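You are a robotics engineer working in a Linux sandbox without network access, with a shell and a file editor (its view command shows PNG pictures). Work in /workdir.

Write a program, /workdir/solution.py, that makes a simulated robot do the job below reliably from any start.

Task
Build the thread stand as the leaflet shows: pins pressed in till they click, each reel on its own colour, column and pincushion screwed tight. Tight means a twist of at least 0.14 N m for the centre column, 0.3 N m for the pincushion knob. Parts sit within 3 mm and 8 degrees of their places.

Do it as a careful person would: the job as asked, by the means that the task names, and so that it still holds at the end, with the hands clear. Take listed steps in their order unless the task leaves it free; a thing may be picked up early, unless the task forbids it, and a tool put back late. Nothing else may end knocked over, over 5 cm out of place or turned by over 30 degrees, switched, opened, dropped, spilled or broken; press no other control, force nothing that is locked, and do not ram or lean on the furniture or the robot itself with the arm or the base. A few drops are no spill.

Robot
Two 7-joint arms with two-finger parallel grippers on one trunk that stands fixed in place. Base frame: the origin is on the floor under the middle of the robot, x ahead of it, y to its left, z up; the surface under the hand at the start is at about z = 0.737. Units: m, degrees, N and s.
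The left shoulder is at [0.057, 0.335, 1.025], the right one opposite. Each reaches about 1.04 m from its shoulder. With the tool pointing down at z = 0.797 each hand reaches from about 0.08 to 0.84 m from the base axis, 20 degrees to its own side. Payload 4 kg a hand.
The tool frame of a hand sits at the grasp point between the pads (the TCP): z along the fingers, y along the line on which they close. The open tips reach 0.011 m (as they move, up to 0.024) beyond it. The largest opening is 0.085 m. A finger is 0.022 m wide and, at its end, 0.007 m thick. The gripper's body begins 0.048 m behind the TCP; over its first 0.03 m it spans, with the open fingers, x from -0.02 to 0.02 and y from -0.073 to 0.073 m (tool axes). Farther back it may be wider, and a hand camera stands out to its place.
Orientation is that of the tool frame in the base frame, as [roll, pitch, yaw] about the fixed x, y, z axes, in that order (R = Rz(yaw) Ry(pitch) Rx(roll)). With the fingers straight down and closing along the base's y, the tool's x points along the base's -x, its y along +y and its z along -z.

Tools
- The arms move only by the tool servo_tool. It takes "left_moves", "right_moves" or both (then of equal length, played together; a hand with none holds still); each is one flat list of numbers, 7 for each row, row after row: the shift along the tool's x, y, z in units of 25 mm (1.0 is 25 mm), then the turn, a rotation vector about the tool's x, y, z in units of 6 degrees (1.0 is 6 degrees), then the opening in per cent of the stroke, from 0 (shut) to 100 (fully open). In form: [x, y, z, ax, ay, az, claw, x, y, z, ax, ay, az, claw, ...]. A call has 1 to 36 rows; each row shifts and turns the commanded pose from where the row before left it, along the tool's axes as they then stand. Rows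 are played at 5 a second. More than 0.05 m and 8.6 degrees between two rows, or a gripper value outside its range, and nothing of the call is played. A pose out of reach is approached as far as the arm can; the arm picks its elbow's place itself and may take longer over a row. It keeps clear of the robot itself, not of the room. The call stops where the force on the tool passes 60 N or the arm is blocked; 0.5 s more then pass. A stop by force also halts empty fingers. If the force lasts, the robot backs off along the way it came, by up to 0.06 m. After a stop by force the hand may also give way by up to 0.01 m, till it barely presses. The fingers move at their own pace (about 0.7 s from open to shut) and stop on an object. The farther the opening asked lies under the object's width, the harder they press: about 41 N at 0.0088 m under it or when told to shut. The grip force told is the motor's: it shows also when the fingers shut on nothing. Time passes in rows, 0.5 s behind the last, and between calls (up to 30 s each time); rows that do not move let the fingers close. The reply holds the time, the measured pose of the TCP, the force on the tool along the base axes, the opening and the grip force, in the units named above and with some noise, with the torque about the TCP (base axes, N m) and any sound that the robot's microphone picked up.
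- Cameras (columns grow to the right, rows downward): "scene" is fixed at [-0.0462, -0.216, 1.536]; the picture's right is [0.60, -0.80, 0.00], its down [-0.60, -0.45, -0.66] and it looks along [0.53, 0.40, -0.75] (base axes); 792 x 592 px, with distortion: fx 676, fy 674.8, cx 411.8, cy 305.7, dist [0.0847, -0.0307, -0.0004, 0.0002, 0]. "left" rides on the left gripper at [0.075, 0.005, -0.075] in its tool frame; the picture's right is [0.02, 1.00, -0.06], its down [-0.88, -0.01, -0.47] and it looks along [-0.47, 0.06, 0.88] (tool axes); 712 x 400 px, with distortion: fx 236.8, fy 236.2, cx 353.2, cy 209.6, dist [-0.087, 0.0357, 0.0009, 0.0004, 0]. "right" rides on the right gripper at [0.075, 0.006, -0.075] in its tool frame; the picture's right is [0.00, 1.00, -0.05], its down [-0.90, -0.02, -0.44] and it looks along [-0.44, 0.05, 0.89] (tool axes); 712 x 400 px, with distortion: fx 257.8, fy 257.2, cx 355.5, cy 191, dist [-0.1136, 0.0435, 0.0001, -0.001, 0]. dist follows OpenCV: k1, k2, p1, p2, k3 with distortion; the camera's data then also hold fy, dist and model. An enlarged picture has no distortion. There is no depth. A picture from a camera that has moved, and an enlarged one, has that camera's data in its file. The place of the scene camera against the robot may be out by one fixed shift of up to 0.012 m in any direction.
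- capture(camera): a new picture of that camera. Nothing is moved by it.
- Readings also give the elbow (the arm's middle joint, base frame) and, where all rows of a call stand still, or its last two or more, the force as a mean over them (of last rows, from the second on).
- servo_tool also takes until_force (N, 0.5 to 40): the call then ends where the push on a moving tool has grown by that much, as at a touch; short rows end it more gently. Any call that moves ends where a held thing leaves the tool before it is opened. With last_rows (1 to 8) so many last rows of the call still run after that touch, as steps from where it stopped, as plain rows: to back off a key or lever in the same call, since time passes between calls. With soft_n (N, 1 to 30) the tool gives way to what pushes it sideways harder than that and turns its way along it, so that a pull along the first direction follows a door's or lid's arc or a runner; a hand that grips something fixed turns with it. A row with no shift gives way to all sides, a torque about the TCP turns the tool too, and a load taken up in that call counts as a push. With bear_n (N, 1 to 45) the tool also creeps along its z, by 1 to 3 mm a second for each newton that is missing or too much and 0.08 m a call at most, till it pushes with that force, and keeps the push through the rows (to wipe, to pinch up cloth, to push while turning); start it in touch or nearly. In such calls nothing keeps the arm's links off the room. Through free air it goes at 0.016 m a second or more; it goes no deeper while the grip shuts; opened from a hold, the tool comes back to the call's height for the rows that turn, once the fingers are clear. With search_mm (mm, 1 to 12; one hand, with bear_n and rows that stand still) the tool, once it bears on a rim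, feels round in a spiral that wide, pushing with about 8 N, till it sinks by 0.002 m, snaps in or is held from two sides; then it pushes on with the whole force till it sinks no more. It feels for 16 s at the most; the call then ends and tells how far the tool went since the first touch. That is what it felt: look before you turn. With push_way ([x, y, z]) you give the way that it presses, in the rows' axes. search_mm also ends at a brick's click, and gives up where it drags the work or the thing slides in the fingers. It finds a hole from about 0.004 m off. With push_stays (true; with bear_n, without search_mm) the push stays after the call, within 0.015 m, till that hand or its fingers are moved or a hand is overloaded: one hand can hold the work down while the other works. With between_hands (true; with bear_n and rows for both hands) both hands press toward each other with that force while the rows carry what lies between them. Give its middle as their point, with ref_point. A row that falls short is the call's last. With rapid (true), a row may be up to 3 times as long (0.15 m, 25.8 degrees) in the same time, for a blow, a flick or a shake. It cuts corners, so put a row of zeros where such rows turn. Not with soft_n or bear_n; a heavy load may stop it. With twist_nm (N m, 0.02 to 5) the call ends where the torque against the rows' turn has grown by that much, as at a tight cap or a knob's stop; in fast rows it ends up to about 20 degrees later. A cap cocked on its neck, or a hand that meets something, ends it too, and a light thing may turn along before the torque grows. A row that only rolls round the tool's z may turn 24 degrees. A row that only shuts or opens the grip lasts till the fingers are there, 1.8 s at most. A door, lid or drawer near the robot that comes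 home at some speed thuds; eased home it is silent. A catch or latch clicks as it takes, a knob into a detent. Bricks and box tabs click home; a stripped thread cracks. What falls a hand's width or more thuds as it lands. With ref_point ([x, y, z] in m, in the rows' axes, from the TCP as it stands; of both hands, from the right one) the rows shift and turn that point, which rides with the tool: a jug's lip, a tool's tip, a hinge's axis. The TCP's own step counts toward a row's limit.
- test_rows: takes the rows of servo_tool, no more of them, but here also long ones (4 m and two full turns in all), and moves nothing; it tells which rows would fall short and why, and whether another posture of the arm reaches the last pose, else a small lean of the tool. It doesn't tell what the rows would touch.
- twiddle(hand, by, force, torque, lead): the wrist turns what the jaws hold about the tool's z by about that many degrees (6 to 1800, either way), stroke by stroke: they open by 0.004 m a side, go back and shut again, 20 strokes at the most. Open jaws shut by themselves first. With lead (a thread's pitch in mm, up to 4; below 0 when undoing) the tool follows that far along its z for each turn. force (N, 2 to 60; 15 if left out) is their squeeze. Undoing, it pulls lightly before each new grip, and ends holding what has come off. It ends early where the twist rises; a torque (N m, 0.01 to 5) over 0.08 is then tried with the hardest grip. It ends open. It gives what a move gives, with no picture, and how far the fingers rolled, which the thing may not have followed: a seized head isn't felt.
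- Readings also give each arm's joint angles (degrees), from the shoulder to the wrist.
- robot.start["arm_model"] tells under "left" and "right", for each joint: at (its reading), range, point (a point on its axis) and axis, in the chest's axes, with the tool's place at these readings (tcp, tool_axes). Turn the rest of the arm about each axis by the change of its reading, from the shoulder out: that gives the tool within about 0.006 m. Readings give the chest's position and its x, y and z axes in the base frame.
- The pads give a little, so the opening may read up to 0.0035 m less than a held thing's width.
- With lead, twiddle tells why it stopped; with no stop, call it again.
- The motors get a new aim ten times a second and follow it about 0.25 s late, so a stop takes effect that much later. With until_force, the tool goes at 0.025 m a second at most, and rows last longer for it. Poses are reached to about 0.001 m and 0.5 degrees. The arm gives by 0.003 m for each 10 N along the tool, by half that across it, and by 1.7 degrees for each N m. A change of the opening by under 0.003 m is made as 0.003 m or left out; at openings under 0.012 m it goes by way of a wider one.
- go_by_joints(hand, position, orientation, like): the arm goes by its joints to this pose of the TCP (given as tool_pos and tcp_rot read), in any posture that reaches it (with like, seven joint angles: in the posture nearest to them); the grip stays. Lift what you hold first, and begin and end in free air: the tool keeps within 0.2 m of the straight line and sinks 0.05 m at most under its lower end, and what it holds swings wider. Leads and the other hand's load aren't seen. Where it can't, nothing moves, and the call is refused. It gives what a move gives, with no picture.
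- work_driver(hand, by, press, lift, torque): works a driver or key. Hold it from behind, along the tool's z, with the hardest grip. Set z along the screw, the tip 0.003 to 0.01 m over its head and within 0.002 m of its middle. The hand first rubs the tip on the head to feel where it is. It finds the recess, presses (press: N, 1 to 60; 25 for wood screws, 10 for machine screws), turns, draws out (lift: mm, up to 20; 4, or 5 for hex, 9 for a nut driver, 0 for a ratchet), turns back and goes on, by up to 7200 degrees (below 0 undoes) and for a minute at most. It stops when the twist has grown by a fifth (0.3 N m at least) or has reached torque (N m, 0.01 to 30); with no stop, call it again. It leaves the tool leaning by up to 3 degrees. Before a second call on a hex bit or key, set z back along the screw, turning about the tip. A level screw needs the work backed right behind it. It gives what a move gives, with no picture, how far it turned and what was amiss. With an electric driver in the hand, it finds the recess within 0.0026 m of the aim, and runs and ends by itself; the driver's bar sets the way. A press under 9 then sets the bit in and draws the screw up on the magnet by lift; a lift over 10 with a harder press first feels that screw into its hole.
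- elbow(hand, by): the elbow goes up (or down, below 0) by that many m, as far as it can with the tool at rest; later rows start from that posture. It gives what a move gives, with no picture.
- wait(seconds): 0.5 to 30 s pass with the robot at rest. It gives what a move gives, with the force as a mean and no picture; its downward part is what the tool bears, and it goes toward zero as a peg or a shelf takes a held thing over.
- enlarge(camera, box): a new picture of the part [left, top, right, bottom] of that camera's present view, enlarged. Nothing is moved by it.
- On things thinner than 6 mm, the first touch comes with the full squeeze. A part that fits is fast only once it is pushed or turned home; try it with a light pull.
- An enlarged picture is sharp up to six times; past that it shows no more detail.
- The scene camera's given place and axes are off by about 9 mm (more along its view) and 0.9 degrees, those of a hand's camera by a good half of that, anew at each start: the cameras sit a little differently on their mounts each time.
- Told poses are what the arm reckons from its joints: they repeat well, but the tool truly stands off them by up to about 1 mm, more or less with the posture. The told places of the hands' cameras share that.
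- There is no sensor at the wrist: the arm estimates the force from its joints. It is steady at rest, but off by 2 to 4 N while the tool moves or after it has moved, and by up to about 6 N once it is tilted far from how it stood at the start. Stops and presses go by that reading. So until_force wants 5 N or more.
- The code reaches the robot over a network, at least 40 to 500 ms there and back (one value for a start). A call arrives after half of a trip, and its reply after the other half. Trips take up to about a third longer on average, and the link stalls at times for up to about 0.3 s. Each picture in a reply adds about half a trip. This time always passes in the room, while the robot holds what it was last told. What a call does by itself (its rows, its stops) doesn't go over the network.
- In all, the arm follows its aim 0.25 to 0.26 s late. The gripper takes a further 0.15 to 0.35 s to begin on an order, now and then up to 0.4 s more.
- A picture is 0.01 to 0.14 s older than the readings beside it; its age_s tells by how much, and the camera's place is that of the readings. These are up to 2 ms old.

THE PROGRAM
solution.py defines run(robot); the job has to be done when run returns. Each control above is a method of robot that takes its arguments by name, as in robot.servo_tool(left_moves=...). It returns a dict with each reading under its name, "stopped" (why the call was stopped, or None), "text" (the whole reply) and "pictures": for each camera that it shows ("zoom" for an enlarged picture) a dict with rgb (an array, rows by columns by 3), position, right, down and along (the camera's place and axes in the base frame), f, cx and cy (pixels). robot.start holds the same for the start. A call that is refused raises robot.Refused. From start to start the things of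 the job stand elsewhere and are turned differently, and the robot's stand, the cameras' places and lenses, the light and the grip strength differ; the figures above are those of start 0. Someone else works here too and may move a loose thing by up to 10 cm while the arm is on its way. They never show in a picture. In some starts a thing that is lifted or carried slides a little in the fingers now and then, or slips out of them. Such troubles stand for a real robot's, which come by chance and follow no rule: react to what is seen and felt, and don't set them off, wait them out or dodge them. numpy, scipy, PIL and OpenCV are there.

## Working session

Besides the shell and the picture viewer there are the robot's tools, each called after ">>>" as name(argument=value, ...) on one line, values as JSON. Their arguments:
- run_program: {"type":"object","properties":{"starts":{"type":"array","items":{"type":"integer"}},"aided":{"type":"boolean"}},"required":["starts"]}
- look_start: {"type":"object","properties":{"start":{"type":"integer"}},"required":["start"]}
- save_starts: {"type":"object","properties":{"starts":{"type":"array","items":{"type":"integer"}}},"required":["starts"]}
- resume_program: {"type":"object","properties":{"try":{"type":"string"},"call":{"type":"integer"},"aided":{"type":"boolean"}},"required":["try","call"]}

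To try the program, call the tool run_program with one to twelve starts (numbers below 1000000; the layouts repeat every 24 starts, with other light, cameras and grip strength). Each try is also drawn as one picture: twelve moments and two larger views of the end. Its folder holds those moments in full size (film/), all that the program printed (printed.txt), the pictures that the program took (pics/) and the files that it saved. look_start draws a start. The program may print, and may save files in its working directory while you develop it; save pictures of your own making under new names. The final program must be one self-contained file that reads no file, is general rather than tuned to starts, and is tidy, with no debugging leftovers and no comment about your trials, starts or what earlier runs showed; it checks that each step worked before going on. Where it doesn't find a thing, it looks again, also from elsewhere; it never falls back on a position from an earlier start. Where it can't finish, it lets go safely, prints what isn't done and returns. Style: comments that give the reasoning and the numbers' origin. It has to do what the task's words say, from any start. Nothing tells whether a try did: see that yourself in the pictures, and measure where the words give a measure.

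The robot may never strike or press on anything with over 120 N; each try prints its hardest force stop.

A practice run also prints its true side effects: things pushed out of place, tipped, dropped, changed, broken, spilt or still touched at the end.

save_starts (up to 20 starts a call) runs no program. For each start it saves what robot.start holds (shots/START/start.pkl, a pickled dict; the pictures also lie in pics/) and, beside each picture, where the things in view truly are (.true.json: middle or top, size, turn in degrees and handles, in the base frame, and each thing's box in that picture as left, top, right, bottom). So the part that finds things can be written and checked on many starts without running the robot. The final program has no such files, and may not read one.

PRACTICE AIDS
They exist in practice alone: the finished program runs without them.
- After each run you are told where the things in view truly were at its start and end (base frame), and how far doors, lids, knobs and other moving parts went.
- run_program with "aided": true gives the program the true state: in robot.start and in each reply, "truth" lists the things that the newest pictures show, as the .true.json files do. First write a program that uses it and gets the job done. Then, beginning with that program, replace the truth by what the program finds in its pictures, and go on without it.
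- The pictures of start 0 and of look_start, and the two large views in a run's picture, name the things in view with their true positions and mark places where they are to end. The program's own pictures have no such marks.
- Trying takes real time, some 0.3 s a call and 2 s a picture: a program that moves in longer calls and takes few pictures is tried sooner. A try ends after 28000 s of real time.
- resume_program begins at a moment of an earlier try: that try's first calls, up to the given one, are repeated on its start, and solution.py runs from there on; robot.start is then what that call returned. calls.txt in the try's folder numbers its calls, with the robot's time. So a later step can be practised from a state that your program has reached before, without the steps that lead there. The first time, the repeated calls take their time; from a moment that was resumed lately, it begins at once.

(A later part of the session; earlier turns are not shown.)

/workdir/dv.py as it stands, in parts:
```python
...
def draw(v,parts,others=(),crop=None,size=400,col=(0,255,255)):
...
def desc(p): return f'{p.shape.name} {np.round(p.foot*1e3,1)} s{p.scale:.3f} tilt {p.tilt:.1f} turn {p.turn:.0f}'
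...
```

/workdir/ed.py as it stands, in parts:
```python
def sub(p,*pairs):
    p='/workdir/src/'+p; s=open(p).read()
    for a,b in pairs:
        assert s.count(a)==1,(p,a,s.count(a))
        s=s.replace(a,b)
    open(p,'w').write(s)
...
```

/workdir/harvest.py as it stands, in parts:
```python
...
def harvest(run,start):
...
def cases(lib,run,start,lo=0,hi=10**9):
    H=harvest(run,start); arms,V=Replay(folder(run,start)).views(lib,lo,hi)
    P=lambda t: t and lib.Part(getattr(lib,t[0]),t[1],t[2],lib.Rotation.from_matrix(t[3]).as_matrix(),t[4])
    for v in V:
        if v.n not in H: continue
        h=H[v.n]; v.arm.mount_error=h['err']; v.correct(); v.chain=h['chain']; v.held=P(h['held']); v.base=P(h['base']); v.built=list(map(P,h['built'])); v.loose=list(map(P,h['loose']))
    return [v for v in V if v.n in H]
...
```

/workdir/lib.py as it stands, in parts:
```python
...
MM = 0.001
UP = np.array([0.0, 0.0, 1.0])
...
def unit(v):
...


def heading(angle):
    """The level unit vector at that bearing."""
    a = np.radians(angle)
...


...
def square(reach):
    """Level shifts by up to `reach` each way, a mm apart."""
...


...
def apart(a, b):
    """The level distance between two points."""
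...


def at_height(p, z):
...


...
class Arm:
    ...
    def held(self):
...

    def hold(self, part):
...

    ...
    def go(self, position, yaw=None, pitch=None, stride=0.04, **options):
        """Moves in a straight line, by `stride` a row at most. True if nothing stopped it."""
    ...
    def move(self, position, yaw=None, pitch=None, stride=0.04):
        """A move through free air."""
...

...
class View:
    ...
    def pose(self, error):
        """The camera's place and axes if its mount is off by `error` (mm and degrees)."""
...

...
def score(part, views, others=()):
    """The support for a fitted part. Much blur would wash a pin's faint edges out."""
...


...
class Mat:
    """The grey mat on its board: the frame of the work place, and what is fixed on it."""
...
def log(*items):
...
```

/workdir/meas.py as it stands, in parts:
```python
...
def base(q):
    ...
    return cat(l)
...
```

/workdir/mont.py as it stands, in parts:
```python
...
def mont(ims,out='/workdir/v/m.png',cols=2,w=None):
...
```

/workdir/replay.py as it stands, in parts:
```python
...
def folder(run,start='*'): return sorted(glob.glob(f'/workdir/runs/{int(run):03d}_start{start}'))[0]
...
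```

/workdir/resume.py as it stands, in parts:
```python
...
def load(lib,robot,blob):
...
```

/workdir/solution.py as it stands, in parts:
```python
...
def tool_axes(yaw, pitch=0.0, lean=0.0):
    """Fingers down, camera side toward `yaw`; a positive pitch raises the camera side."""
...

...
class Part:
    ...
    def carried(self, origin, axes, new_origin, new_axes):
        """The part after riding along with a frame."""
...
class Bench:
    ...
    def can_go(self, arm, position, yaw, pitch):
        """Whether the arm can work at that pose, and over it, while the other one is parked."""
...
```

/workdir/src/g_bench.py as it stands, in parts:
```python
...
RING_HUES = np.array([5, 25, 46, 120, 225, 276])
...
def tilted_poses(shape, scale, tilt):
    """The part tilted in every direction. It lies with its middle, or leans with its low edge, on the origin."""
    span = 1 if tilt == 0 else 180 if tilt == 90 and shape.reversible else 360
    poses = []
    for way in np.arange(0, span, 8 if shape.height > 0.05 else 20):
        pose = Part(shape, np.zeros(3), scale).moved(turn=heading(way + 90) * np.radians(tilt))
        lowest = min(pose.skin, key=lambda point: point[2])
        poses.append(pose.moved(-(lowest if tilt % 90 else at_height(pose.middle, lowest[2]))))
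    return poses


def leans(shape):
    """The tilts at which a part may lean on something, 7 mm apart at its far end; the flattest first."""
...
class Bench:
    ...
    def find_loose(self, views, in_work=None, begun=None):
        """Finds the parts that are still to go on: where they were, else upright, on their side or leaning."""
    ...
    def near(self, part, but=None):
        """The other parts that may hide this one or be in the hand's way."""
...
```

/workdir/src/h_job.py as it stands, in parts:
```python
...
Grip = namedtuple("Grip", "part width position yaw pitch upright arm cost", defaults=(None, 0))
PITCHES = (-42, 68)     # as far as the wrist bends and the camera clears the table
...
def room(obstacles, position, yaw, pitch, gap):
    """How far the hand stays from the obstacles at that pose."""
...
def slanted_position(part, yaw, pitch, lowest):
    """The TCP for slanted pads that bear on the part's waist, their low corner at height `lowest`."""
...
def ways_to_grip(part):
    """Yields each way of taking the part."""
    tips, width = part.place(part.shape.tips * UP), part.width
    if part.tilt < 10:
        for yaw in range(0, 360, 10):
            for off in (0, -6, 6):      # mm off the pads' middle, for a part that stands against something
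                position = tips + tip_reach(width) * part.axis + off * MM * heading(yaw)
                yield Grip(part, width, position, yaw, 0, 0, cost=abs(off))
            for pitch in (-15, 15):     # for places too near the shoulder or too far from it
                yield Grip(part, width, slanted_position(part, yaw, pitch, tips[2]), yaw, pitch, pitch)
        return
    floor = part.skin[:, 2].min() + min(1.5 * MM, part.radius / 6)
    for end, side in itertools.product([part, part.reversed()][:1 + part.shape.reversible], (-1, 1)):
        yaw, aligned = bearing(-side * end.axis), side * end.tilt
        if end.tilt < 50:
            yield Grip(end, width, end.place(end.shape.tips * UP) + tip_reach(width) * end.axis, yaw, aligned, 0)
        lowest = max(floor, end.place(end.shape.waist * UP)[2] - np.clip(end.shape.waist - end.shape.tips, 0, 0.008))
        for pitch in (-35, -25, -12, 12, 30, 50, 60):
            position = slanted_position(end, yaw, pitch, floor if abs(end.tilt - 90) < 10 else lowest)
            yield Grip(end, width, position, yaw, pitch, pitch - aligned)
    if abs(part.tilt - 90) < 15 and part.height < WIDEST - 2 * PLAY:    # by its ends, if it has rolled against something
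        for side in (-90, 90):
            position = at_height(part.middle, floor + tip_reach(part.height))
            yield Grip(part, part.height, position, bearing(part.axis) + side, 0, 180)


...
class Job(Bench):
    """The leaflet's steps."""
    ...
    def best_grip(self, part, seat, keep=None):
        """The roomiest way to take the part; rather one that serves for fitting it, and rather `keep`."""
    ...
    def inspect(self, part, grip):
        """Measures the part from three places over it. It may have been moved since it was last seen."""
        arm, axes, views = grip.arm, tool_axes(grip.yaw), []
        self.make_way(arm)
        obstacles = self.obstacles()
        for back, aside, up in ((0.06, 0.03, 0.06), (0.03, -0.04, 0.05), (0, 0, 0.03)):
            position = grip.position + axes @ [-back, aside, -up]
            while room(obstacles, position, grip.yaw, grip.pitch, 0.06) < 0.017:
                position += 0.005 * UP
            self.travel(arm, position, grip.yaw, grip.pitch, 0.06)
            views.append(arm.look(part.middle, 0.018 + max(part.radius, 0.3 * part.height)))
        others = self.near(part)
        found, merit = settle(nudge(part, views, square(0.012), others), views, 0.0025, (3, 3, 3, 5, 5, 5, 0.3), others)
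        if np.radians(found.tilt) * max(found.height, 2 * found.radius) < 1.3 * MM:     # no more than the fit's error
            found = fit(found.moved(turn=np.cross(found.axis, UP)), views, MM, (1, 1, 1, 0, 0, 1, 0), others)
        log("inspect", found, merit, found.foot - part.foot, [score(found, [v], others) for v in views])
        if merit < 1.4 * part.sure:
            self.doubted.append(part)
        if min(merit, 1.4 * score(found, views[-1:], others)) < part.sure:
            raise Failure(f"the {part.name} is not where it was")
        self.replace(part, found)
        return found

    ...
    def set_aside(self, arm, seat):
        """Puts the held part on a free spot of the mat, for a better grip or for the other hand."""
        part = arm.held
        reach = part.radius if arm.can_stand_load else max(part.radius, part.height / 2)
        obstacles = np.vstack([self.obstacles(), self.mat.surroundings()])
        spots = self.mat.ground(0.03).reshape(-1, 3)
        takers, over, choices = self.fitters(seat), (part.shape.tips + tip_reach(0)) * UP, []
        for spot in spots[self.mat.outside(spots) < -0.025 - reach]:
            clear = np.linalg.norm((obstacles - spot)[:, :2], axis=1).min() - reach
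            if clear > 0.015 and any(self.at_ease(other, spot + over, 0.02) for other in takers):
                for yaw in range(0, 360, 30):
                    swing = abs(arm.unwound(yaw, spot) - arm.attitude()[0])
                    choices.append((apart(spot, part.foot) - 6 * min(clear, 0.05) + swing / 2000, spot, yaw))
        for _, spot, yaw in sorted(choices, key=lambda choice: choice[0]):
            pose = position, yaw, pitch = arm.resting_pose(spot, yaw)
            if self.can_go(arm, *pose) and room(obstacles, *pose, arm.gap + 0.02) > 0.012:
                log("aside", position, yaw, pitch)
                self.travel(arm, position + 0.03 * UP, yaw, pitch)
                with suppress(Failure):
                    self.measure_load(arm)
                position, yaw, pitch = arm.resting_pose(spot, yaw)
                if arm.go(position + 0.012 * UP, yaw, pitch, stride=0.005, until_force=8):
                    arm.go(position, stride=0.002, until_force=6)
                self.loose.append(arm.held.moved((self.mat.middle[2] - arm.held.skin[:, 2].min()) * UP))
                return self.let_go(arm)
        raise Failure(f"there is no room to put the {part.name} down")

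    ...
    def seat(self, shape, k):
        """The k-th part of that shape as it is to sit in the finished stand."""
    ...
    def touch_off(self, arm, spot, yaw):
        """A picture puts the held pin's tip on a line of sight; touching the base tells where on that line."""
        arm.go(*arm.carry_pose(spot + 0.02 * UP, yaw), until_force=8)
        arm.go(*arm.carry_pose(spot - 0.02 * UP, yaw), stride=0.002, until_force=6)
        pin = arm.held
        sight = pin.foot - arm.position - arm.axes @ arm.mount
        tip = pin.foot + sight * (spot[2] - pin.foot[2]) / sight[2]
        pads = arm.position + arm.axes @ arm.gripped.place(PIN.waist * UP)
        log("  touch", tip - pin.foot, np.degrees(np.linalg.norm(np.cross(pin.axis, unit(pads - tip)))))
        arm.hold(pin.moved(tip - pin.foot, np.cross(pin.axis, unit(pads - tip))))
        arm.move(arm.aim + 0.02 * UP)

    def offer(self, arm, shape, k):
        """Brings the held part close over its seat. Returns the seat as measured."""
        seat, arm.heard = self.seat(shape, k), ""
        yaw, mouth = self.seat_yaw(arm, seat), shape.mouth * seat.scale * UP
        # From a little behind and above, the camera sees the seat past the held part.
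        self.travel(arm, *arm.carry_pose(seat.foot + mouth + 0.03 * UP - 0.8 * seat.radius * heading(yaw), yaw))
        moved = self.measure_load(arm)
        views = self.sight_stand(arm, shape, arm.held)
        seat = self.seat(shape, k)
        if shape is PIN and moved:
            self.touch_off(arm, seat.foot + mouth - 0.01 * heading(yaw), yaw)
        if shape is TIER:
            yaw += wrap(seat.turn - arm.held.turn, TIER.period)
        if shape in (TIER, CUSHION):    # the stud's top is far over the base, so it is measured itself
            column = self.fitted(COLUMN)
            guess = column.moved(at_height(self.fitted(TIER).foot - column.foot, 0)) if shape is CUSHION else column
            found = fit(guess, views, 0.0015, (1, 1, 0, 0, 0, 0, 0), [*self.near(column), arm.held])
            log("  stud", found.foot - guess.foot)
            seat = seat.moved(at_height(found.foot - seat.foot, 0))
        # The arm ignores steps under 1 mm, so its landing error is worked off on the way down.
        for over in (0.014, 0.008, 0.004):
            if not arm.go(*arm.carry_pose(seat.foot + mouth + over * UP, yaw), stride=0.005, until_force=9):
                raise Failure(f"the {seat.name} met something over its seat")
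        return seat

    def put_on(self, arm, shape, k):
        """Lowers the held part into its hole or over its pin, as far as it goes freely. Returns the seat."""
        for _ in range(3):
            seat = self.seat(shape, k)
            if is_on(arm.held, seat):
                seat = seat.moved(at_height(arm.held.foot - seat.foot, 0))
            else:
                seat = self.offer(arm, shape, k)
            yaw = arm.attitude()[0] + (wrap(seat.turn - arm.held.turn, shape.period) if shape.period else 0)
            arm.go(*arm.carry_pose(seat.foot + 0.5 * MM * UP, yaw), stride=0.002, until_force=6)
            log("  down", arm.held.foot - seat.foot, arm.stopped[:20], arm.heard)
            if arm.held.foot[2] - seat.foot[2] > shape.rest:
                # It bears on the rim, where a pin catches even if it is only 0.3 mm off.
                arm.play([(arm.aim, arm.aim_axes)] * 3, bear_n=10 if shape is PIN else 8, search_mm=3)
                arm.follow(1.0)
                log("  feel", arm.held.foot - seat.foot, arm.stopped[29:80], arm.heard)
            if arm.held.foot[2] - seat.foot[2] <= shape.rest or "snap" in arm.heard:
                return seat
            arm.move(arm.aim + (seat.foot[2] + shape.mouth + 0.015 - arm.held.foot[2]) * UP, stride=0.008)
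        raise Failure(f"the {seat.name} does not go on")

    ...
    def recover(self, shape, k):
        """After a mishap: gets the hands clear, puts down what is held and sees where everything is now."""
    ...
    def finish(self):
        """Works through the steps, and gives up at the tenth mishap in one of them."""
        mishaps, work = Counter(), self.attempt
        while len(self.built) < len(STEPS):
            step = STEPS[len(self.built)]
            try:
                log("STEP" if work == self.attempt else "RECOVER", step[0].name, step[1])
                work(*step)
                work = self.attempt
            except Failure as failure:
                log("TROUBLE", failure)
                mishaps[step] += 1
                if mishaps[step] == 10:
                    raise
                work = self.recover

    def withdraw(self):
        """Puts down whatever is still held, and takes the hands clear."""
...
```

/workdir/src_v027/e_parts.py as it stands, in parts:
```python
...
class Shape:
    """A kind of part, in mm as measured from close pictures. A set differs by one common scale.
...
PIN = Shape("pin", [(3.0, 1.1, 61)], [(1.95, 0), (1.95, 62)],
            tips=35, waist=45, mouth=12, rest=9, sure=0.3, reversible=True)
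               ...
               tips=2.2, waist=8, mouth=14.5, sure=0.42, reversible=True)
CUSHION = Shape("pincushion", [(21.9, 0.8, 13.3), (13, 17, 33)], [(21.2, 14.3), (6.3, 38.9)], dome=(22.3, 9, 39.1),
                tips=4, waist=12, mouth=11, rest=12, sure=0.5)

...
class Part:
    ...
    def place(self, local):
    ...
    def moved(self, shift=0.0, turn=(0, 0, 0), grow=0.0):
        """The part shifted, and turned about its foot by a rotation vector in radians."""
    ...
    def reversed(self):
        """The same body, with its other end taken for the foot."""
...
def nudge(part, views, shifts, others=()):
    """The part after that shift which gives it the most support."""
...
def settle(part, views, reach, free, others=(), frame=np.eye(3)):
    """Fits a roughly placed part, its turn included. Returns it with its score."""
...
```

```bash
cd /workdir && for s in 18 19; do echo == $s; awk '/STEP pin 0/{p=1} /STEP reel 0/{p=0} p' runs/030_start$s/log.txt | grep -E "STEP|load|touch|down|feel|TROUBLE|gap" | cut -c1-120; done; cat t9.py
```

```text
== 18
155 STEP pin 0
175   gap -4.76e-05 (-0.3 0.3 -0.1) 
177   load SLID (0.2 0.0 0.0) [0.58 0.724] (2.5 0.0 -3.4) 8.95
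181   load SLID (-0.2 0.2 -0.0) [0.559 0.69] (1.1 0.1 -1.9) 6
184   touch (-1.2 0.4 -1.9) 6.13
189   down (0.7 -0.4 6.8) stopped in row 8 (le 
200 STEP pin 1
219   gap -4.41e-05 (0.3 -0.4 1.0) 
221   load SLID (0.2 0.3 -0.0) [0.614 0.776] (2.5 0.3 -3.4) 8.95
225   load SLID (0.5 0.1 -0.0) [0.549 0.699] (2.0 0.0 -2.2) 6.01
228   touch (-1.1 -1.2 -2.4) 5.19
233   down (-0.0 -0.2 6.6) stopped in row 8 (le 
244 STEP pin 2
264   gap -0.000259 (0.3 -0.1 0.0) 
266   load (-0.5 0.0 0.0) [0.589 0.662] (0.2 0.0 -0.9) 3.04
270   load SLID (-0.0 0.4 -0.0) [0.571 0.722] (2.5 0.4 -3.9) 8.96
273   touch (0.8 -2.8 -3.8) 8.75
278   down (0.2 -0.1 7.9) stopped in row 7 (le 
289 STEP pin 3
310   gap -4.25e-05 (-0.4 -0.4 -0.2) 
312   load SLID (0.9 0.1 0.0) [0.328 0.558] (1.0 -0.0 16.2) 0.0142
318   load SLID (-0.0 0.0 0.0) [0.348 0.617] (-0.1 -0.0 17.6) 0.583
321   touch (-1.2 0.3 2.4) 0.524
326   down (0.7 -0.3 6.5) stopped in row 8 (le 
337 STEP pin 4
354   gap -4.7e-05 (0.2 -0.4 -0.0) 
356   load SLID (0.2 0.2 -0.0) [0.473 0.656] (2.5 0.2 -3.8) 8.95
360   load SLID (-0.3 0.5 0.0) [0.511 0.671] (0.3 0.6 -0.6) 6.6
363   touch (0.4 0.4 -0.8) 7.09
368   down (0.6 -0.4 10.7) stopped in row 6 (le 
369   feel (0.6 0.7 2.4)  
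380 STEP pin 5
397   gap -5.23e-05 (0.6 -0.5 0.6) 
399   load (0.4 -0.1 0.0) [0.511 0.611] (2.5 -0.0 -3.2) 8.99
403   load (0.3 -0.0 -0.0) [0.666 0.667] (0.0 -0.0 0.5) 0.0328
408   down (0.4 -0.0 10.5) stopped in row 6 (le 
409   feel (-0.3 0.9 2.6)  
== 19
149 STEP pin 0
174   gap -0.000116 (0.1 0.3 0.4) 
176   load (-0.1 -0.4 0.0) [0.483 0.483] (-0.0 -0.4 -0.1) -0.0831
181   load SLID (-0.1 -0.3 0.0) [0.524 0.665] (2.8 -0.2 -4.3) 8.97
184   touch (3.2 0.0 -4.2) 8.59
189   down (0.4 -0.4 11.2) stopped in row 6 (le 
190   feel (-0.6 0.1 -0.5)  it sank and bears again, or is held from two sides snap
193 STEP pin 1
210   gap -0.000114 (0.2 -0.4 0.2) 
212   load (0.2 0.3 -0.0) [0.572 0.599] (0.7 0.3 -1.9) -1.73
216   load SLID (0.5 0.1 -0.0) [0.614 0.758] (2.8 0.1 -3.4) 9.01
219   touch (1.4 2.5 -3.8) 8.38
224   down (-0.3 -0.4 2.6)  
229 STEP pin 2
245   gap -0.000115 (-0.1 0.3 0.1) 
247   load (-0.1 -0.2 0.0) [0.633 0.633] (-0.0 -0.2 -0.1) -0.00148
253   load (-0.3 0.1 -0.0) [0.64 0.748] (2.8 0.1 -4.5) 8.99
258   down (-0.2 0.2 4.1) stopped in row 10 (l 
263 STEP pin 3
283   gap -0.000139 (-0.0 0.1 0.6) 
285   load (0.1 0.0 -0.0) [0.65 0.716] (2.8 0.0 -3.9) 9.03
290   load (-0.1 -0.2 0.0) [0.587 0.667] (2.9 -0.2 -4.2) 8.96
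295   down (0.4 -0.3 10.3) stopped in row 6 (le 
296   feel (-0.3 -0.1 -0.4)  it sank and bears again, or is held from two sides snap
299 STEP pin 4
318   gap -0.000114 (-0.2 0.1 0.4) 
320   load (0.2 0.2 0.0) [0.483 0.518] (2.3 0.3 1.0) 3.14
324   load SLID (-0.1 0.1 0.0) [0.583 0.733] (2.8 0.2 -4.3) 9
327   touch (-1.7 -3.0 -4.5) 8.89
332   down (0.6 -0.2 3.9) stopped in row 10 (l 
337 STEP pin 5
354   gap -0.000139 (0.1 -0.1 0.8) 
356   load SLID (-0.0 -0.1 0.0) [0.577 0.737] (2.8 -0.1 -4.2) 9.03
360   load (0.0 -0.1 -0.0) [0.553 0.672] (2.6 -0.2 -3.8) 8.97
365   down (0.1 0.2 3.7) stopped in row 9 (le 
from dv import *
from harvest import cases
import sys,io,re
for run,st in eval(sys.argv[1]):
  out={}
  for v in cases(lib,run,st):
    if v.chain[0]!='measure_load': continue
    if len(sys.argv)>2 and v.held.shape.name not in sys.argv[2].split(): continue
    a=types.SimpleNamespace(gripped=v.held.carried(v.tcp,v.tool,0,np.eye(3)),position=v.tcp,axes=v.tool,look=lambda *a:v,hold=lambda p:out.update(p=p))
    lib._LOG['file']=f=io.StringIO()
    try: Job.measure_load(None,a)
    except Failure as e: print(e)
    l=f.getvalue().strip()
    if 'SLID' in l or v.held.shape is TIER: print(st,v.n,v.chain[1],v.held.shape.name,l,round(out['p'].turn,1))
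    out.setdefault(v.held.shape.name,[]).append(float(re.search(r'\[(\S+)',l)[1]))
  print(st,{k:(min(x),max(x)) for k,x in out.items() if k!='p'})
```

```bash
cd /workdir && cp -r src src_v030 && cat > /tmp/edit.py <<'E'
import sys; sys.path.insert(0,'/workdir')
from ed import *
sub('e_parts.py',
('''CUSHION = Shape("pincushion", [(21.9, 0.8, 13.3), (13, 17, 33)], [(21.2, 14.3), (6.3, 38.9)], dome=(22.3, 9, 39.1),
                tips=4, waist=12, mouth=11, rest=12, sure=0.5)''',
 '''CUSHION = Shape("pincushion", [(21.9, 0.8, 13.3), (13, 17, 33)], [(4.3, 0), (21.2, 14.3), (6.3, 38.9)],
                dome=(22.3, 9, 39.1), tips=4, waist=12, mouth=9.7, rest=9, sure=0.5)'''))
sub('h_job.py',
('''            position = slanted_position(end, yaw, pitch, floor if abs(end.tilt - 90) < 10 else lowest)
            yield Grip(end, width, position, yaw, pitch, pitch - aligned)
''','''            if PITCHES[0] - 90 < pitch - aligned < PITCHES[1] + 90:     # it can be laid on its side at least
                position = slanted_position(end, yaw, pitch, floor if abs(end.tilt - 90) < 10 else lowest)
                yield Grip(end, width, position, yaw, pitch, pitch - aligned)
'''),
('''        found, merit = settle(nudge(part, views, square(0.012), others), views, 0.0025, (3, 3, 3, 5, 5, 5, 0.3), others)
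''','''        fits = [settle(nudge(end, views, square(0.012), others), views, 0.0025, (3, 3, 3, 5, 5, 5, 0.3), others)
                for end in [part, part.reversed()][:2 - part.shape.reversible]]     # from afar the ends look alike
        found, merit = max(fits, key=lambda hit: hit[1])
        log("  ends", [m for _, m in fits])
'''),
('''        """A picture puts the held pin's tip on a line of sight; touching the base tells where on that line."""
''','''        """A picture puts the held part's foot on a line of sight; a touch at the spot tells where on that line."""
'''),
('''        pin = arm.held
        sight = pin.foot - arm.position - arm.axes @ arm.mount
        tip = pin.foot + sight * (spot[2] - pin.foot[2]) / sight[2]
        pads = arm.position + arm.axes @ arm.gripped.place(PIN.waist * UP)
        log("  touch", tip - pin.foot, np.degrees(np.linalg.norm(np.cross(pin.axis, unit(pads - tip)))))
        arm.hold(pin.moved(tip - pin.foot, np.cross(pin.axis, unit(pads - tip))))
''','''        part = arm.held
        sight = part.foot - arm.position - arm.axes @ arm.mount
        foot = part.foot + sight * (spot[2] - part.foot[2]) / sight[2]
        pads = arm.position + arm.axes @ arm.gripped.place(part.shape.waist * UP)
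        swing = np.cross(part.axis, unit(pads - foot)) if part.shape is PIN else np.zeros(3)
        log("  touch", foot - part.foot, np.degrees(np.linalg.norm(swing)))
        arm.hold(part.moved(foot - part.foot, swing))
'''),
('''        if shape is PIN and moved:
            self.touch_off(arm, seat.foot + mouth - 0.01 * heading(yaw), yaw)
''',''),
('''            seat = seat.moved(at_height(found.foot - seat.foot, 0))
        # The arm ignores''','''            seat = seat.moved(at_height(found.foot - seat.foot, 0))
        # The pincushion sinks as little as 1.3 mm as it finds its stud; only a touch tells the height so well.
        if shape is CUSHION or (shape is PIN and moved):
            self.touch_off(arm, seat.foot + mouth + 0.008 * heading(yaw + 90), yaw)
        # The arm ignores'''),
('''            if arm.held.foot[2] - seat.foot[2] > shape.rest:
''','''            inside = seat.place(shape.rest * UP)[2]
            if arm.held.foot[2] > inside:
'''),
('''            if arm.held.foot[2] - seat.foot[2] <= shape.rest or "snap" in arm.heard:
                return seat
            arm.move(arm.aim + (seat.foot[2] + shape.mouth + 0.015 - arm.held.foot[2]) * UP, stride=0.008)
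''','''            if arm.held.foot[2] <= inside or "snap" in arm.heard:
                return seat
            lift = (seat.foot[2] + shape.mouth + 0.015 - arm.held.foot[2]) * UP
            if not arm.go(arm.aim + lift, stride=0.003, until_force=7):     # it has caught after all
                log("  caught")
                return seat
'''))
E
cat ed.py; python3 /tmp/edit.py && python3 build.py && python3 names.py
```

```text
def sub(p,*pairs):
    p='/workdir/src/'+p; s=open(p).read()
    for a,b in pairs:
        assert s.count(a)==1,(p,a,s.count(a))
        s=s.replace(a,b)
    open(p,'w').write(s)
def between(p,a,b,new):
    """replace from the start of a up to (not including) b; b=None: to the end"""
    p='/workdir/src/'+p; s=open(p).read(); assert s.count(a)==1,(a,s.count(a))
    i=s.index(a); j=s.index(b,i+len(a)) if b else len(s)
    open(p,'w').write(s[:i]+new+s[j:])
unused local __init__ x
unused local __init__ y
unused local run_ons length
unused local scan to_cells
unused local __init__ arm
unused local find_loose thread
unused local find_on_seat others
unused local find_on_seat heights
unused local find_on_seat free
unused globals {'run'}
unused defs {'run', '__init__'}
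unused attrs set()
unknown attrs {'sum', 'append', 'STEP', 'MARGIN', 'reshape', 'THICK'}
long lines [789, 1099, 1129]
```

```bash
cd /workdir && ls runs/*/harvest.pkl; cat > t18.py <<'E'
from dv import *
from harvest import cases,harvest
import sys
ims=[]
for run,st in eval(sys.argv[1]):
    H=harvest(run,st)
    L=[(int(l.split()[0]),l.split()[2],np.array([float(x.strip('()')) for x in l.split()[3:6]])*MM) for l in open(folder(run,st)+'/log.txt') if ' inspect ' in l and l.split()[2] in ('column','tier','pincushion')]
    for n,name,foot in L:
        if n not in H: continue
        views=[v for v in cases(lib,run,st,n-16,n+1) if v.chain[0]=='inspect'][-3:]
        v=views[-1]; part=[p for p in v.loose if p.shape.name==name][0]
        others=[o for o in [v.base,*v.built,*v.loose] if o is not part and apart(o.middle,part.middle)<0.12+o.radius]
        fits=[settle(nudge(end, views, square(0.012), others), views, 0.0025, (3, 3, 3, 5, 5, 5, 0.3), others) for end in (part,part.reversed())]
        print(run,st,n,[(desc(p),round(m,2),round(score(p,views[-1:],others),2)) for p,m in fits])
        if run==30 and n>900: ims.append(draw(v,max(fits,key=lambda h:h[1])[0],crop=0.035))
if ims: mont(ims,cols=4)
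E
OMP_NUM_THREADS=1 python3 t18.py "[(30,20)]"
```

```text
runs/016_start0/harvest.pkl
runs/016_start1/harvest.pkl
runs/016_start3/harvest.pkl
runs/016_start9/harvest.pkl
runs/018_start1/harvest.pkl
runs/018_start13/harvest.pkl
runs/018_start3/harvest.pkl
runs/019_start13/harvest.pkl
runs/019_start15/harvest.pkl
runs/019_start22/harvest.pkl
runs/019_start8/harvest.pkl
runs/020_start11/harvest.pkl
runs/020_start15/harvest.pkl
runs/020_start22/harvest.pkl
runs/020_start5/harvest.pkl
runs/026_start11/harvest.pkl
runs/026_start15/harvest.pkl
runs/026_start22/harvest.pkl
runs/026_start5/harvest.pkl
runs/030_start20/harvest.pkl
30 20 97 [('column [554.2 -99.9 738.9] s0.992 tilt 0.1 turn 0', np.float64(0.65), np.float64(0.66)), ('column [ 554.2 -100.1  860.6] s0.993 tilt 179.6 turn -0', np.float64(0.28), np.float64(0.3))]
30 20 560 [('tier [ 543.8 -254.3  739.5] s0.988 tilt 0.2 turn -15', np.float64(0.71), np.float64(0.67)), ('tier [ 548.8 -251.3  761.7] s0.994 tilt 177.7 turn 21', np.float64(0.42), np.float64(0.26))]
30 20 851 [('pincushion [ 302.8 -224.1  738.8] s0.993 tilt 0.0 turn -0', np.float64(0.71), np.float64(0.64)), ('pincushion [ 303.2 -224.5  769.7] s0.989 tilt 175.5 turn 0', np.float64(0.5), np.float64(0.4))]
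30 20 954 [('pincushion [459.7 298.5 749.2] s0.992 tilt 3.1 turn -0', np.float64(0.5), np.float64(0.45)), ('pincushion [459.  299.7 788.8] s0.984 tilt 176.6 turn -0', np.float64(0.31), np.float64(0.32))]
30 20 1045 [('pincushion [456.3 307.8 753.3] s0.985 tilt 27.3 turn 3', np.float64(0.51), np.float64(0.53)), ('pincushion [461.  291.1 785.1] s0.983 tilt 151.8 turn 4', np.float64(0.31), np.float64(0.39))]
30 20 1070 [('pincushion [456.2 305.8 753.1] s0.987 tilt 19.4 turn 3', np.float64(0.53), np.float64(0.51)), ('pincushion [460.6 297.5 780.1] s0.980 tilt 159.7 turn 4', np.float64(0.58), np.float64(0.49))]
30 20 1090 [('pincushion [456.4 304.1 752.4] s0.983 tilt 12.5 turn 3', np.float64(0.54), np.float64(0.48)), ('pincushion [460.3 298.6 781.4] s0.975 tilt 163.3 turn 4', np.float64(0.57), np.float64(0.48))]
30 20 1116 [('pincushion [457.8 301.9 749.1] s0.992 tilt 9.1 turn 2', np.float64(0.45), np.float64(0.43)), ('pincushion [457.1 298.1 786.8] s0.987 tilt 169.3 turn 1', np.float64(0.27), np.float64(0.23))]
30 20 1208 [('pincushion [455.5 286.5 756.7] s0.986 tilt 41.9 turn -5', np.float64(0.43), np.float64(0.47)), ('pincushion [461.7 314.9 784.1] s0.984 tilt 129.9 turn -4', np.float64(0.31), np.float64(0.33))]
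30 20 1233 [('pincushion [455.7 288.  755.1] s0.991 tilt 33.2 turn -3', np.float64(0.47), np.float64(0.5)), ('pincushion [459.9 311.9 787.4] s0.983 tilt 140.6 turn -1', np.float64(0.38), np.float64(0.34))]
```

View /workdir/v/m.png

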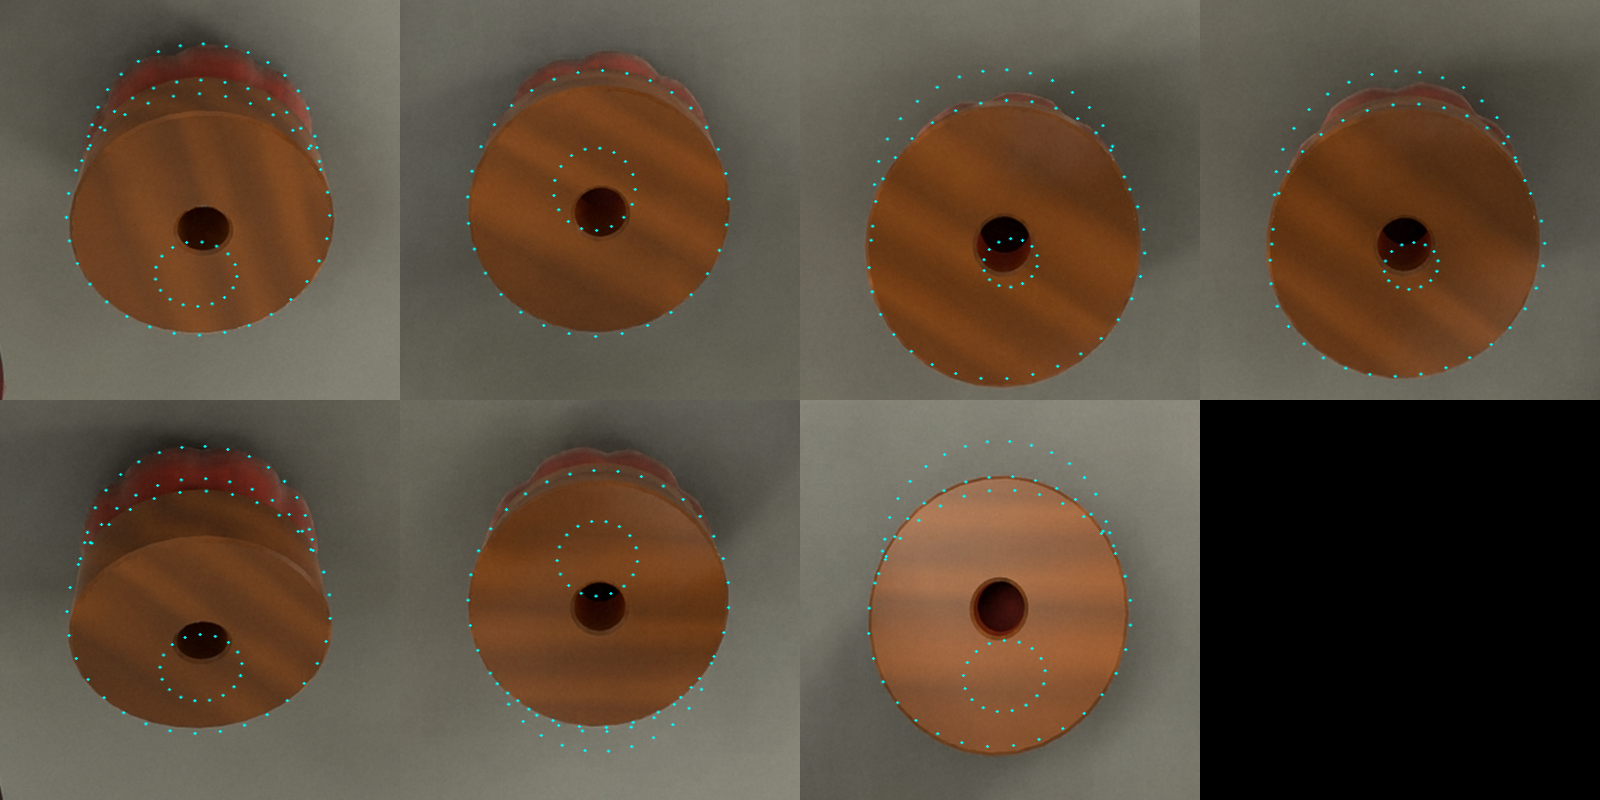

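```bash
cd /workdir && cat > /tmp/edit.py <<'E'
import sys; sys.path.insert(0,'/workdir')
from ed import *
sub('h_job.py',
('''        fits = [settle(nudge(end, views, square(0.012), others), views, 0.0025, (3, 3, 3, 5, 5, 5, 0.3), others)
                for end in [part, part.reversed()][:2 - part.shape.reversible]]     # from afar the ends look alike
        found, merit = max(fits, key=lambda hit: hit[1])
        log("  ends", [m for _, m in fits])
''','''        found, merit = settle(nudge(part, views, square(0.012), others), views, 0.0025, (3, 3, 3, 5, 5, 5, 0.3), others)
'''))
sub('g_bench.py',
('''        poses.append(pose.moved(-(lowest if tilt % 90 else at_height(pose.middle, lowest[2]))))
    return poses
''','''        poses.append(pose.moved(-(lowest if tilt % 90 else at_height(pose.middle, lowest[2]))))
    if shape is CUSHION and tilt == 0:      # on its head it has much the same outline
        poses.append(poses[0].reversed())
    return poses
'''))
E
python3 /tmp/edit.py && python3 build.py && cat t16.py; cat > t19.py <<'E'
from dv import *
from harvest import cases,harvest
import sys
ims=[]
mat=None
for (lo,hi),(a,b) in (((869,943),(943,955)),((955,1033),(1033,1046)),((1117,1196),(1196,1209))):
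    views=[v for v in cases(lib,30,20,lo,hi) if v.chain[0]=='survey']
    v=views[-1]
    J=Job.__new__(Job); J.arms=[]; J.base,J.built,J.loose,J.doubted=v.base,v.built,[],[]
    J.mat=mat=mat or Mat(views,v.base.foot[2]); J.fixtures=np.zeros((1,3)); J.hues=RING_HUES
    J.find_loose(views,CUSHION)
    part=J.loose[0]; del views
    views=[v for v in cases(lib,30,20,a,b) if v.chain[0]=='inspect']
    others=J.near(part)
    found, merit = settle(nudge(part, views, square(0.012), others), views, 0.0025, (3, 3, 3, 5, 5, 5, 0.3), others)
    print(desc(found),merit,[round(score(found,[v],others),2) for v in views])
    ims+=[draw(v,found,crop=0.035) for v in views]
mont(ims,cols=3)
E
OMP_NUM_THREADS=1 python3 t19.py
```

```text
"""stock taking offline on every survey of a run: python3 t16.py RUN START [max surveys] [skip]"""
from dv import *
from harvest import cases
import sys,io,itertools
run,st=map(int,sys.argv[1:3])
from harvest import harvest
H=harvest(run,st); groups=[]
for n,h in H.items():
    if h['chain'][0]!='survey': continue
    if groups and n-groups[-1][-1]<8 and len(groups[-1])<24: groups[-1].append(n)
    else: groups.append([n])
RR=records(folder(run,st)); ERR={RR[n][1]['camera']:h['err'] for n,h in H.items()}
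R=Replay(folder(run,st)); J=Job(R); lib._LOG['file']=f=io.StringIO()
for gi,G in enumerate(groups[:int(sys.argv[3]) if len(sys.argv)>3 else 99]):
    G=cases(lib,run,st,G[0],G[-1]+1)
    for v in G: v.arm.mount_error=ERR[v.arm.side]; v.correct()
    t=time.time(); f.truncate(0); f.seek(0); v=G[-1]
    try:
        if gi==0:
            J.mat=Mat(G,0.747); J.find_base(G); J.mat=Mat(G,J.base.foot[2]); J.find_loose(G)
            covered=J.mat.covered
            for part in [J.base,*J.loose]:
                if part.shape is not PIN: covered=covered[np.linalg.norm((covered-part.middle)[:,:2],axis=1)>part.radius+0.01]
            J.fixtures=np.vstack([covered+h*UP for h in (RACK/3,RACK)])
        else:
            J.base,J.built,J.loose=v.base,v.built,v.loose; J.find_base(G); seat=J.seat(*STEPS[len(J.built)])
            on=J.find_on_seat(seat,G); J.find_loose(G,seat.shape,on)
    except Failure as e: print(e)
    L=f.getvalue().split('\n'); tr={}
    for l in L:
        if l.startswith('collect'): tr.setdefault(l.split('(')[0].split()[-1],[]).append(float(l.split()[-1]))
    print(st,v.n,'%.0fs'%(time.time()-t),' |'.join(l.split('[')[0].replace('base base','').replace('tilt0.0','') for l in L if not l.startswith('collect')),' '.join(f'{k[:4]}{len(x)}:{min(x):.2f}' for k,x in tr.items()),[desc(p) for p in J.loose if p.tilt>10],'MISSING'*any(map(J.missing,KIT)),flush=True)
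    for v in G: v.fields={}
collect pincushion (459.0 299.2 777.8) s0.987 tilt179.7 1.71
pincushion [459.4 299.  777.7] s0.992 tilt 179.7 turn -0 0.7752651969591776 [np.float64(0.82), np.float64(0.75), np.float64(0.76)]
collect pincushion (459.0 299.2 777.8) s0.987 tilt179.7 1.7
pincushion [459.1 299.  777. ] s0.996 tilt 179.8 turn 0 0.8053542574246725 [np.float64(0.84), np.float64(0.81), np.float64(0.77)]
collect pincushion (458.5 300.1 777.9) s0.987 tilt179.8 1.72
pincushion [458.9 300.2 777.2] s0.993 tilt 178.8 turn -0 0.8159733613332113 [np.float64(0.88), np.float64(0.79), np.float64(0.77)]
```

View /workdir/v/m.png

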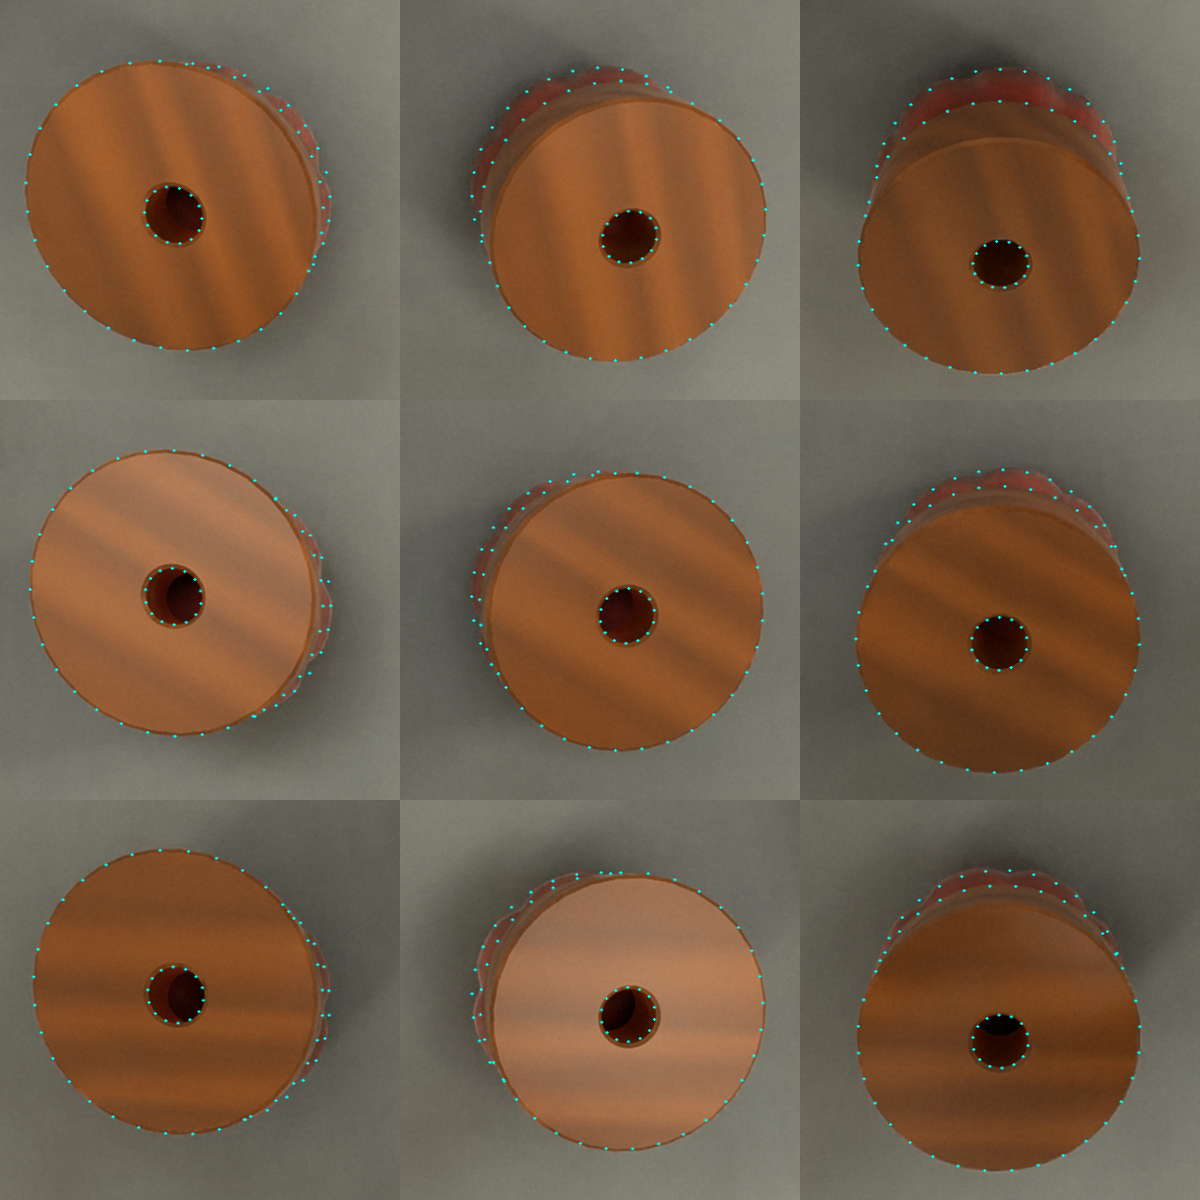

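```bash
cd /workdir && cat > /tmp/edit.py <<'E'
import sys; sys.path.insert(0,'/workdir')
from ed import *
sub('h_job.py',
('''        for pitch in (-35, -25, -12, 12, 30, 50, 60):
''','''        yaws = range(0, 360, 30) if end.tilt > 170 else [yaw]
        for yaw, pitch in itertools.product(yaws, (-35, -25, -12, 12, 30, 50, 60)):
'''))
E
python3 /tmp/edit.py && cat > e22.py <<'E'
def go(job):
    job.recover(CUSHION, 0)
    try:
        job.finish()
    except Failure as f:
        print(f)
    job.withdraw()
E
time OMP_NUM_THREADS=1 python3 resume.py 30 20 868 e22.py; sed -n 866,872p runs/030_start20/calls.txt | cut -c1-150
```

```text
replay ended: Diverged('call 869: servo_tool vs None')
866 1563.0 s servo_tool
867 1565.3 s servo_tool
868 1589.6 s twiddle
869 1591.1 s servo_tool
870 1593.2 s servo_tool
871 1594.8 s servo_tool
872 1596.9 s servo_tool
real	1m32.103s
user	1m31.855s
sys	0m1.295s
```

>>> resume_program(try="030_start20", call=868, aided=true)

```text
start 20: the program ran to its end; ended at 5177 s after 2294 calls; force stops 0; side effects: none; picture: runs/032_start20/film.png
truly, at the start (base frame, m): thread stand base middle [0.444, 0.102, 0.757], turned -93.0 degrees; red cotton reel middle [0.36, 0.268, 0.761], turned -34.0 degrees; orange cotton reel middle [0.315, 0.098, 0.761], turned 99.0 degrees; yellow cotton reel middle [0.297, 0.502, 0.761], turned -96.0 degrees; green cotton reel middle [0.275, 0.222, 0.761], turned 60.0 degrees; blue cotton reel middle [0.418, 0.354, 0.761], turned 112.0 degrees; purple cotton reel middle [0.416, 0.524, 0.761], turned 128.0 degrees; wound bobbin middle [0.272, 0.112, 0.745], turned 169.0 degrees; wound bobbin middle [0.476, -0.085, 0.745], turned -81.0 degrees; wound bobbin middle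 [0.392, -0.391, 0.736], turned 135.0 degrees; wound bobbin middle [0.271, -0.189, 0.745], turned -116.0 degrees; wound bobbin middle [0.246, 0.003, 0.736], turned 21.0 degrees; bobbin tier middle [0.543, -0.254, 0.753], turned 3.0 degrees; spool pin middle [0.531, 0.273, 0.77], turned -134.0 degrees; spool pin middle [0.506, 0.328, 0.77], turned 133.0 degrees; spool pin middle [0.509, 0.347, 0.77], turned 144.0 degrees
truly, at the end (base frame, m): thread stand base middle [0.444, 0.103, 0.757], turned -96.0 degrees; red cotton reel middle [0.382, 0.108, 0.785], turned -48.0 degrees; orange cotton reel middle [0.408, 0.052, 0.785], turned 104.0 degrees; yellow cotton reel middle [0.471, 0.045, 0.785], turned -92.0 degrees; green cotton reel middle [0.507, 0.096, 0.785], turned 66.0 degrees; blue cotton reel middle [0.481, 0.153, 0.785], turned 117.0 degrees; purple cotton reel middle [0.418, 0.16, 0.785], turned 133.0 degrees; wound bobbin middle [0.409, 0.108, 0.861], turned -104.0 degrees; wound bobbin middle [0.471, 0.078, 0.861], turned -109.0 degrees; wound bobbin middle [0.477, 0.12, 0.861], turned 81.0 degrees; wound bobbin middle [0.43, 0.07, 0.861], turned -75.0 degrees; wound bobbin middle [0.438, 0.138, 0.861], turned -72.0 degrees; bobbin tier middle [0.445, 0.103, 0.861], turned -25.0 degrees; spool pin middle [0.381, 0.109, 0.782], turned -160.0 degrees; spool pin middle [0.481, 0.154, 0.782], turned 107.0 degrees; spool pin middle [0.418, 0.16, 0.782], turned 150.0 degrees
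the pincushion could not be gripped well
real 3834 cpu 216
```

```bash
cd /workdir && grep -v -E "base base|sight|seated|square|STEP|RECOVER" runs/032_start20/log.txt | head -60 | cut -c1-150; ls runs/032_start20/pics | wc -l
```

```text
75 collect pincushion (459.0 299.2 777.7) s0.987 tilt179.9 1.71
89 inspect pincushion (459.3 298.7 777.6) s0.990 tilt179.1 0.76 (0.3 -0.4 -0.1) [0.755 0.771 0.753]
89 pick left 9.07 330 -25 154
95   gap -0.000475 (0.2 -0.4 0.6) 
96 aside (304.5 -34.4 768.2) 30 66
101   load (0.2 -0.4 -0.0) [0.722 0.728] (0.5 -0.1 -0.1) -1.29
116 inspect pincushion (307.1 -31.3 759.9) s0.997 tilt85.7 0.656 (-2.3 0.4 -1.8) [0.612 0.659 0.632]
116 pick left 8.04 -60 0 180
122   gap -0.000773 (-0.5 0.1 -0.4) 
123 aside (325.5 -21.9 764.1) 300 0
126   load SLID (-1.5 -0.7 0.0) [0.428 0.429] (-0.1 -0.5 -0.9) -0.0189
139 inspect pincushion (305.7 -30.7 759.7) s0.995 tilt85.0 0.651 (-3.4 0.5 -1.6) [0.649 0.646 0.605]
139 pick left 8.03 -59.5 0 180
145   gap 0.000594 (0.2 -0.2 0.4) 
146 aside (326.3 -22.2 764.7) 300 0
149   load SLID (0.0 -0.1 -0.0) [0.171 0.512] (0.0 -0.6 4.6) -0.119
162 inspect pincushion (307.4 -32.0 759.4) s0.996 tilt84.5 0.654 (-1.8 -0.7 -1.8) [0.639 0.643 0.602]
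162 pick left 8.04 -60.1 0 180
168   gap 0.000539 (0.2 -0.0 0.0) 
169 aside (326.3 -22.0 764.4) 300 0
172   load (0.1 -0.4 0.0) [0.469 0.469] (-0.0 -0.4 0.1) -0.0758
185 inspect pincushion (307.2 -32.6 759.0) s0.993 tilt82.2 0.644 (-1.4 -1.2 -2.2) [0.639 0.644 0.622]
185 pick left 8.04 -60.8 0 180
191   gap 0.000266 (0.1 0.1 0.3) 
192 aside (326.2 -21.9 764.6) 300 0
195   load SLID (-1.5 -1.4 -0.0) [0.416 0.387] (-0.1 -1.1 -1.1) -0.188
208 inspect pincushion (307.7 -33.8 759.6) s0.991 tilt82.5 0.647 (-1.5 -2.8 -1.4) [0.638 0.665 0.623]
208 pick left 8.05 -61.3 0 180
214   gap 0.000753 (-0.4 0.0 0.1) 
215 aside (325.7 -21.9 764.6) 300 0
218   load (-0.5 -0.7 0.0) [0.383 0.397] (-0.1 -0.6 -0.5) -0.218
222 TROUBLE the pincushion could not be gripped well
299 collect pincushion (307.2 -32.4 759.5) s0.991 tilt83.9 1.42
315 inspect pincushion (307.4 -32.7 759.7) s0.991 tilt84.1 0.658 (0.1 -0.3 0.2) [0.65 0.647 0.633]
315 pick left 8.04 -60.3 0 180
321   gap 0.000336 (0.3 -0.2 0.3) 
322 aside (326.3 -22.1 764.6) 300 0
325   load SLID (-1.7 -0.8 -0.0) [0.421 0.423] (-0.0 -0.5 -1.0) -0.0764
338 inspect pincushion (307.0 -32.1 759.9) s0.992 tilt84.7 0.663 (-1.7 -0.4 -1.2) [0.654 0.65 0.627]
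338 pick left 8.04 -59.9 0 180
344   gap 0.00102 (-0.2 0.2 -0.4) 
345 aside (325.8 -21.7 764.1) 300 0
348   load (0.9 -0.4 0.0) [0.437 0.453] (-0.0 -0.3 0.9) -0.0803
361 inspect pincushion (305.7 -31.8 759.5) s0.995 tilt85.5 0.653 (-3.3 -1.2 -1.7) [0.643 0.645 0.596]
361 pick left 8.03 -59.9 0 180
367   gap 0.000902 (-0.0 -0.2 -0.1) 
368 aside (326.0 -22.2 764.3) 300 0
371   load (-1.2 -0.3 -0.0) [0.546 0.479] (-0.1 -0.2 -0.9) 8.76e-05
384 inspect pincushion (307.8 -33.7 759.7) s0.994 tilt85.1 0.661 (-1.6 -2.5 -1.6) [0.691 0.637 0.607]
384 pick left 8.04 -60 0 180
390   gap 0.00064 (-0.1 0.0 0.1) 
391 aside (326.0 -21.9 764.4) 300 0
394   load (-0.1 -0.6 0.0) [0.443 0.478] (-0.1 -0.4 0.1) -0.089
407 inspect pincushion (306.8 -33.0 759.5) s0.995 tilt85.2 0.658 (-2.2 -1.6 -1.7) [0.661 0.642 0.61]
407 pick left 8.04 -60 0 180
413   gap 0.000592 (-0.4 0.2 0.3) 
414 aside (325.6 -21.8 764.6) 300 0
417   load (-1.0 -0.2 0.0) [0.447 0.488] (-0.0 0.2 -0.5) -0.0119
430 inspect pincushion (307.2 -33.0 759.7) s0.995 tilt84.8 0.652 (-1.5 -2.6 -1.6) [0.68 0.64 0.597]
430 pick left 8.04 -60 0 180
960
```

```bash
cd /workdir && cat > /tmp/edit.py <<'E'
import sys; sys.path.insert(0,'/workdir')
from ed import *
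sub('h_job.py',
('''            if self.can_go(arm, *pose) and room(obstacles, *pose, arm.gap + 0.02) > 0.012:
                log("aside"''','''            if self.can_go(arm, *pose) and room(obstacles, *pose, arm.gap + 0.02) > 0.012:
                grip = self.best_grip(arm.load.carried(0, np.eye(3), position, tool_axes(yaw, pitch)), seat)
                if not (grip and PITCHES[0] < grip.upright < PITCHES[1]):
                    continue        # from there it could not be stood up
                log("aside"'''))
E
python3 /tmp/edit.py && OMP_NUM_THREADS=1 python3 resume.py 30 20 868 e22.py && sed -i 's/if mishaps\[step\] == 10/if mishaps[step] == 3/' solution.py
```

```text
(no output)
```

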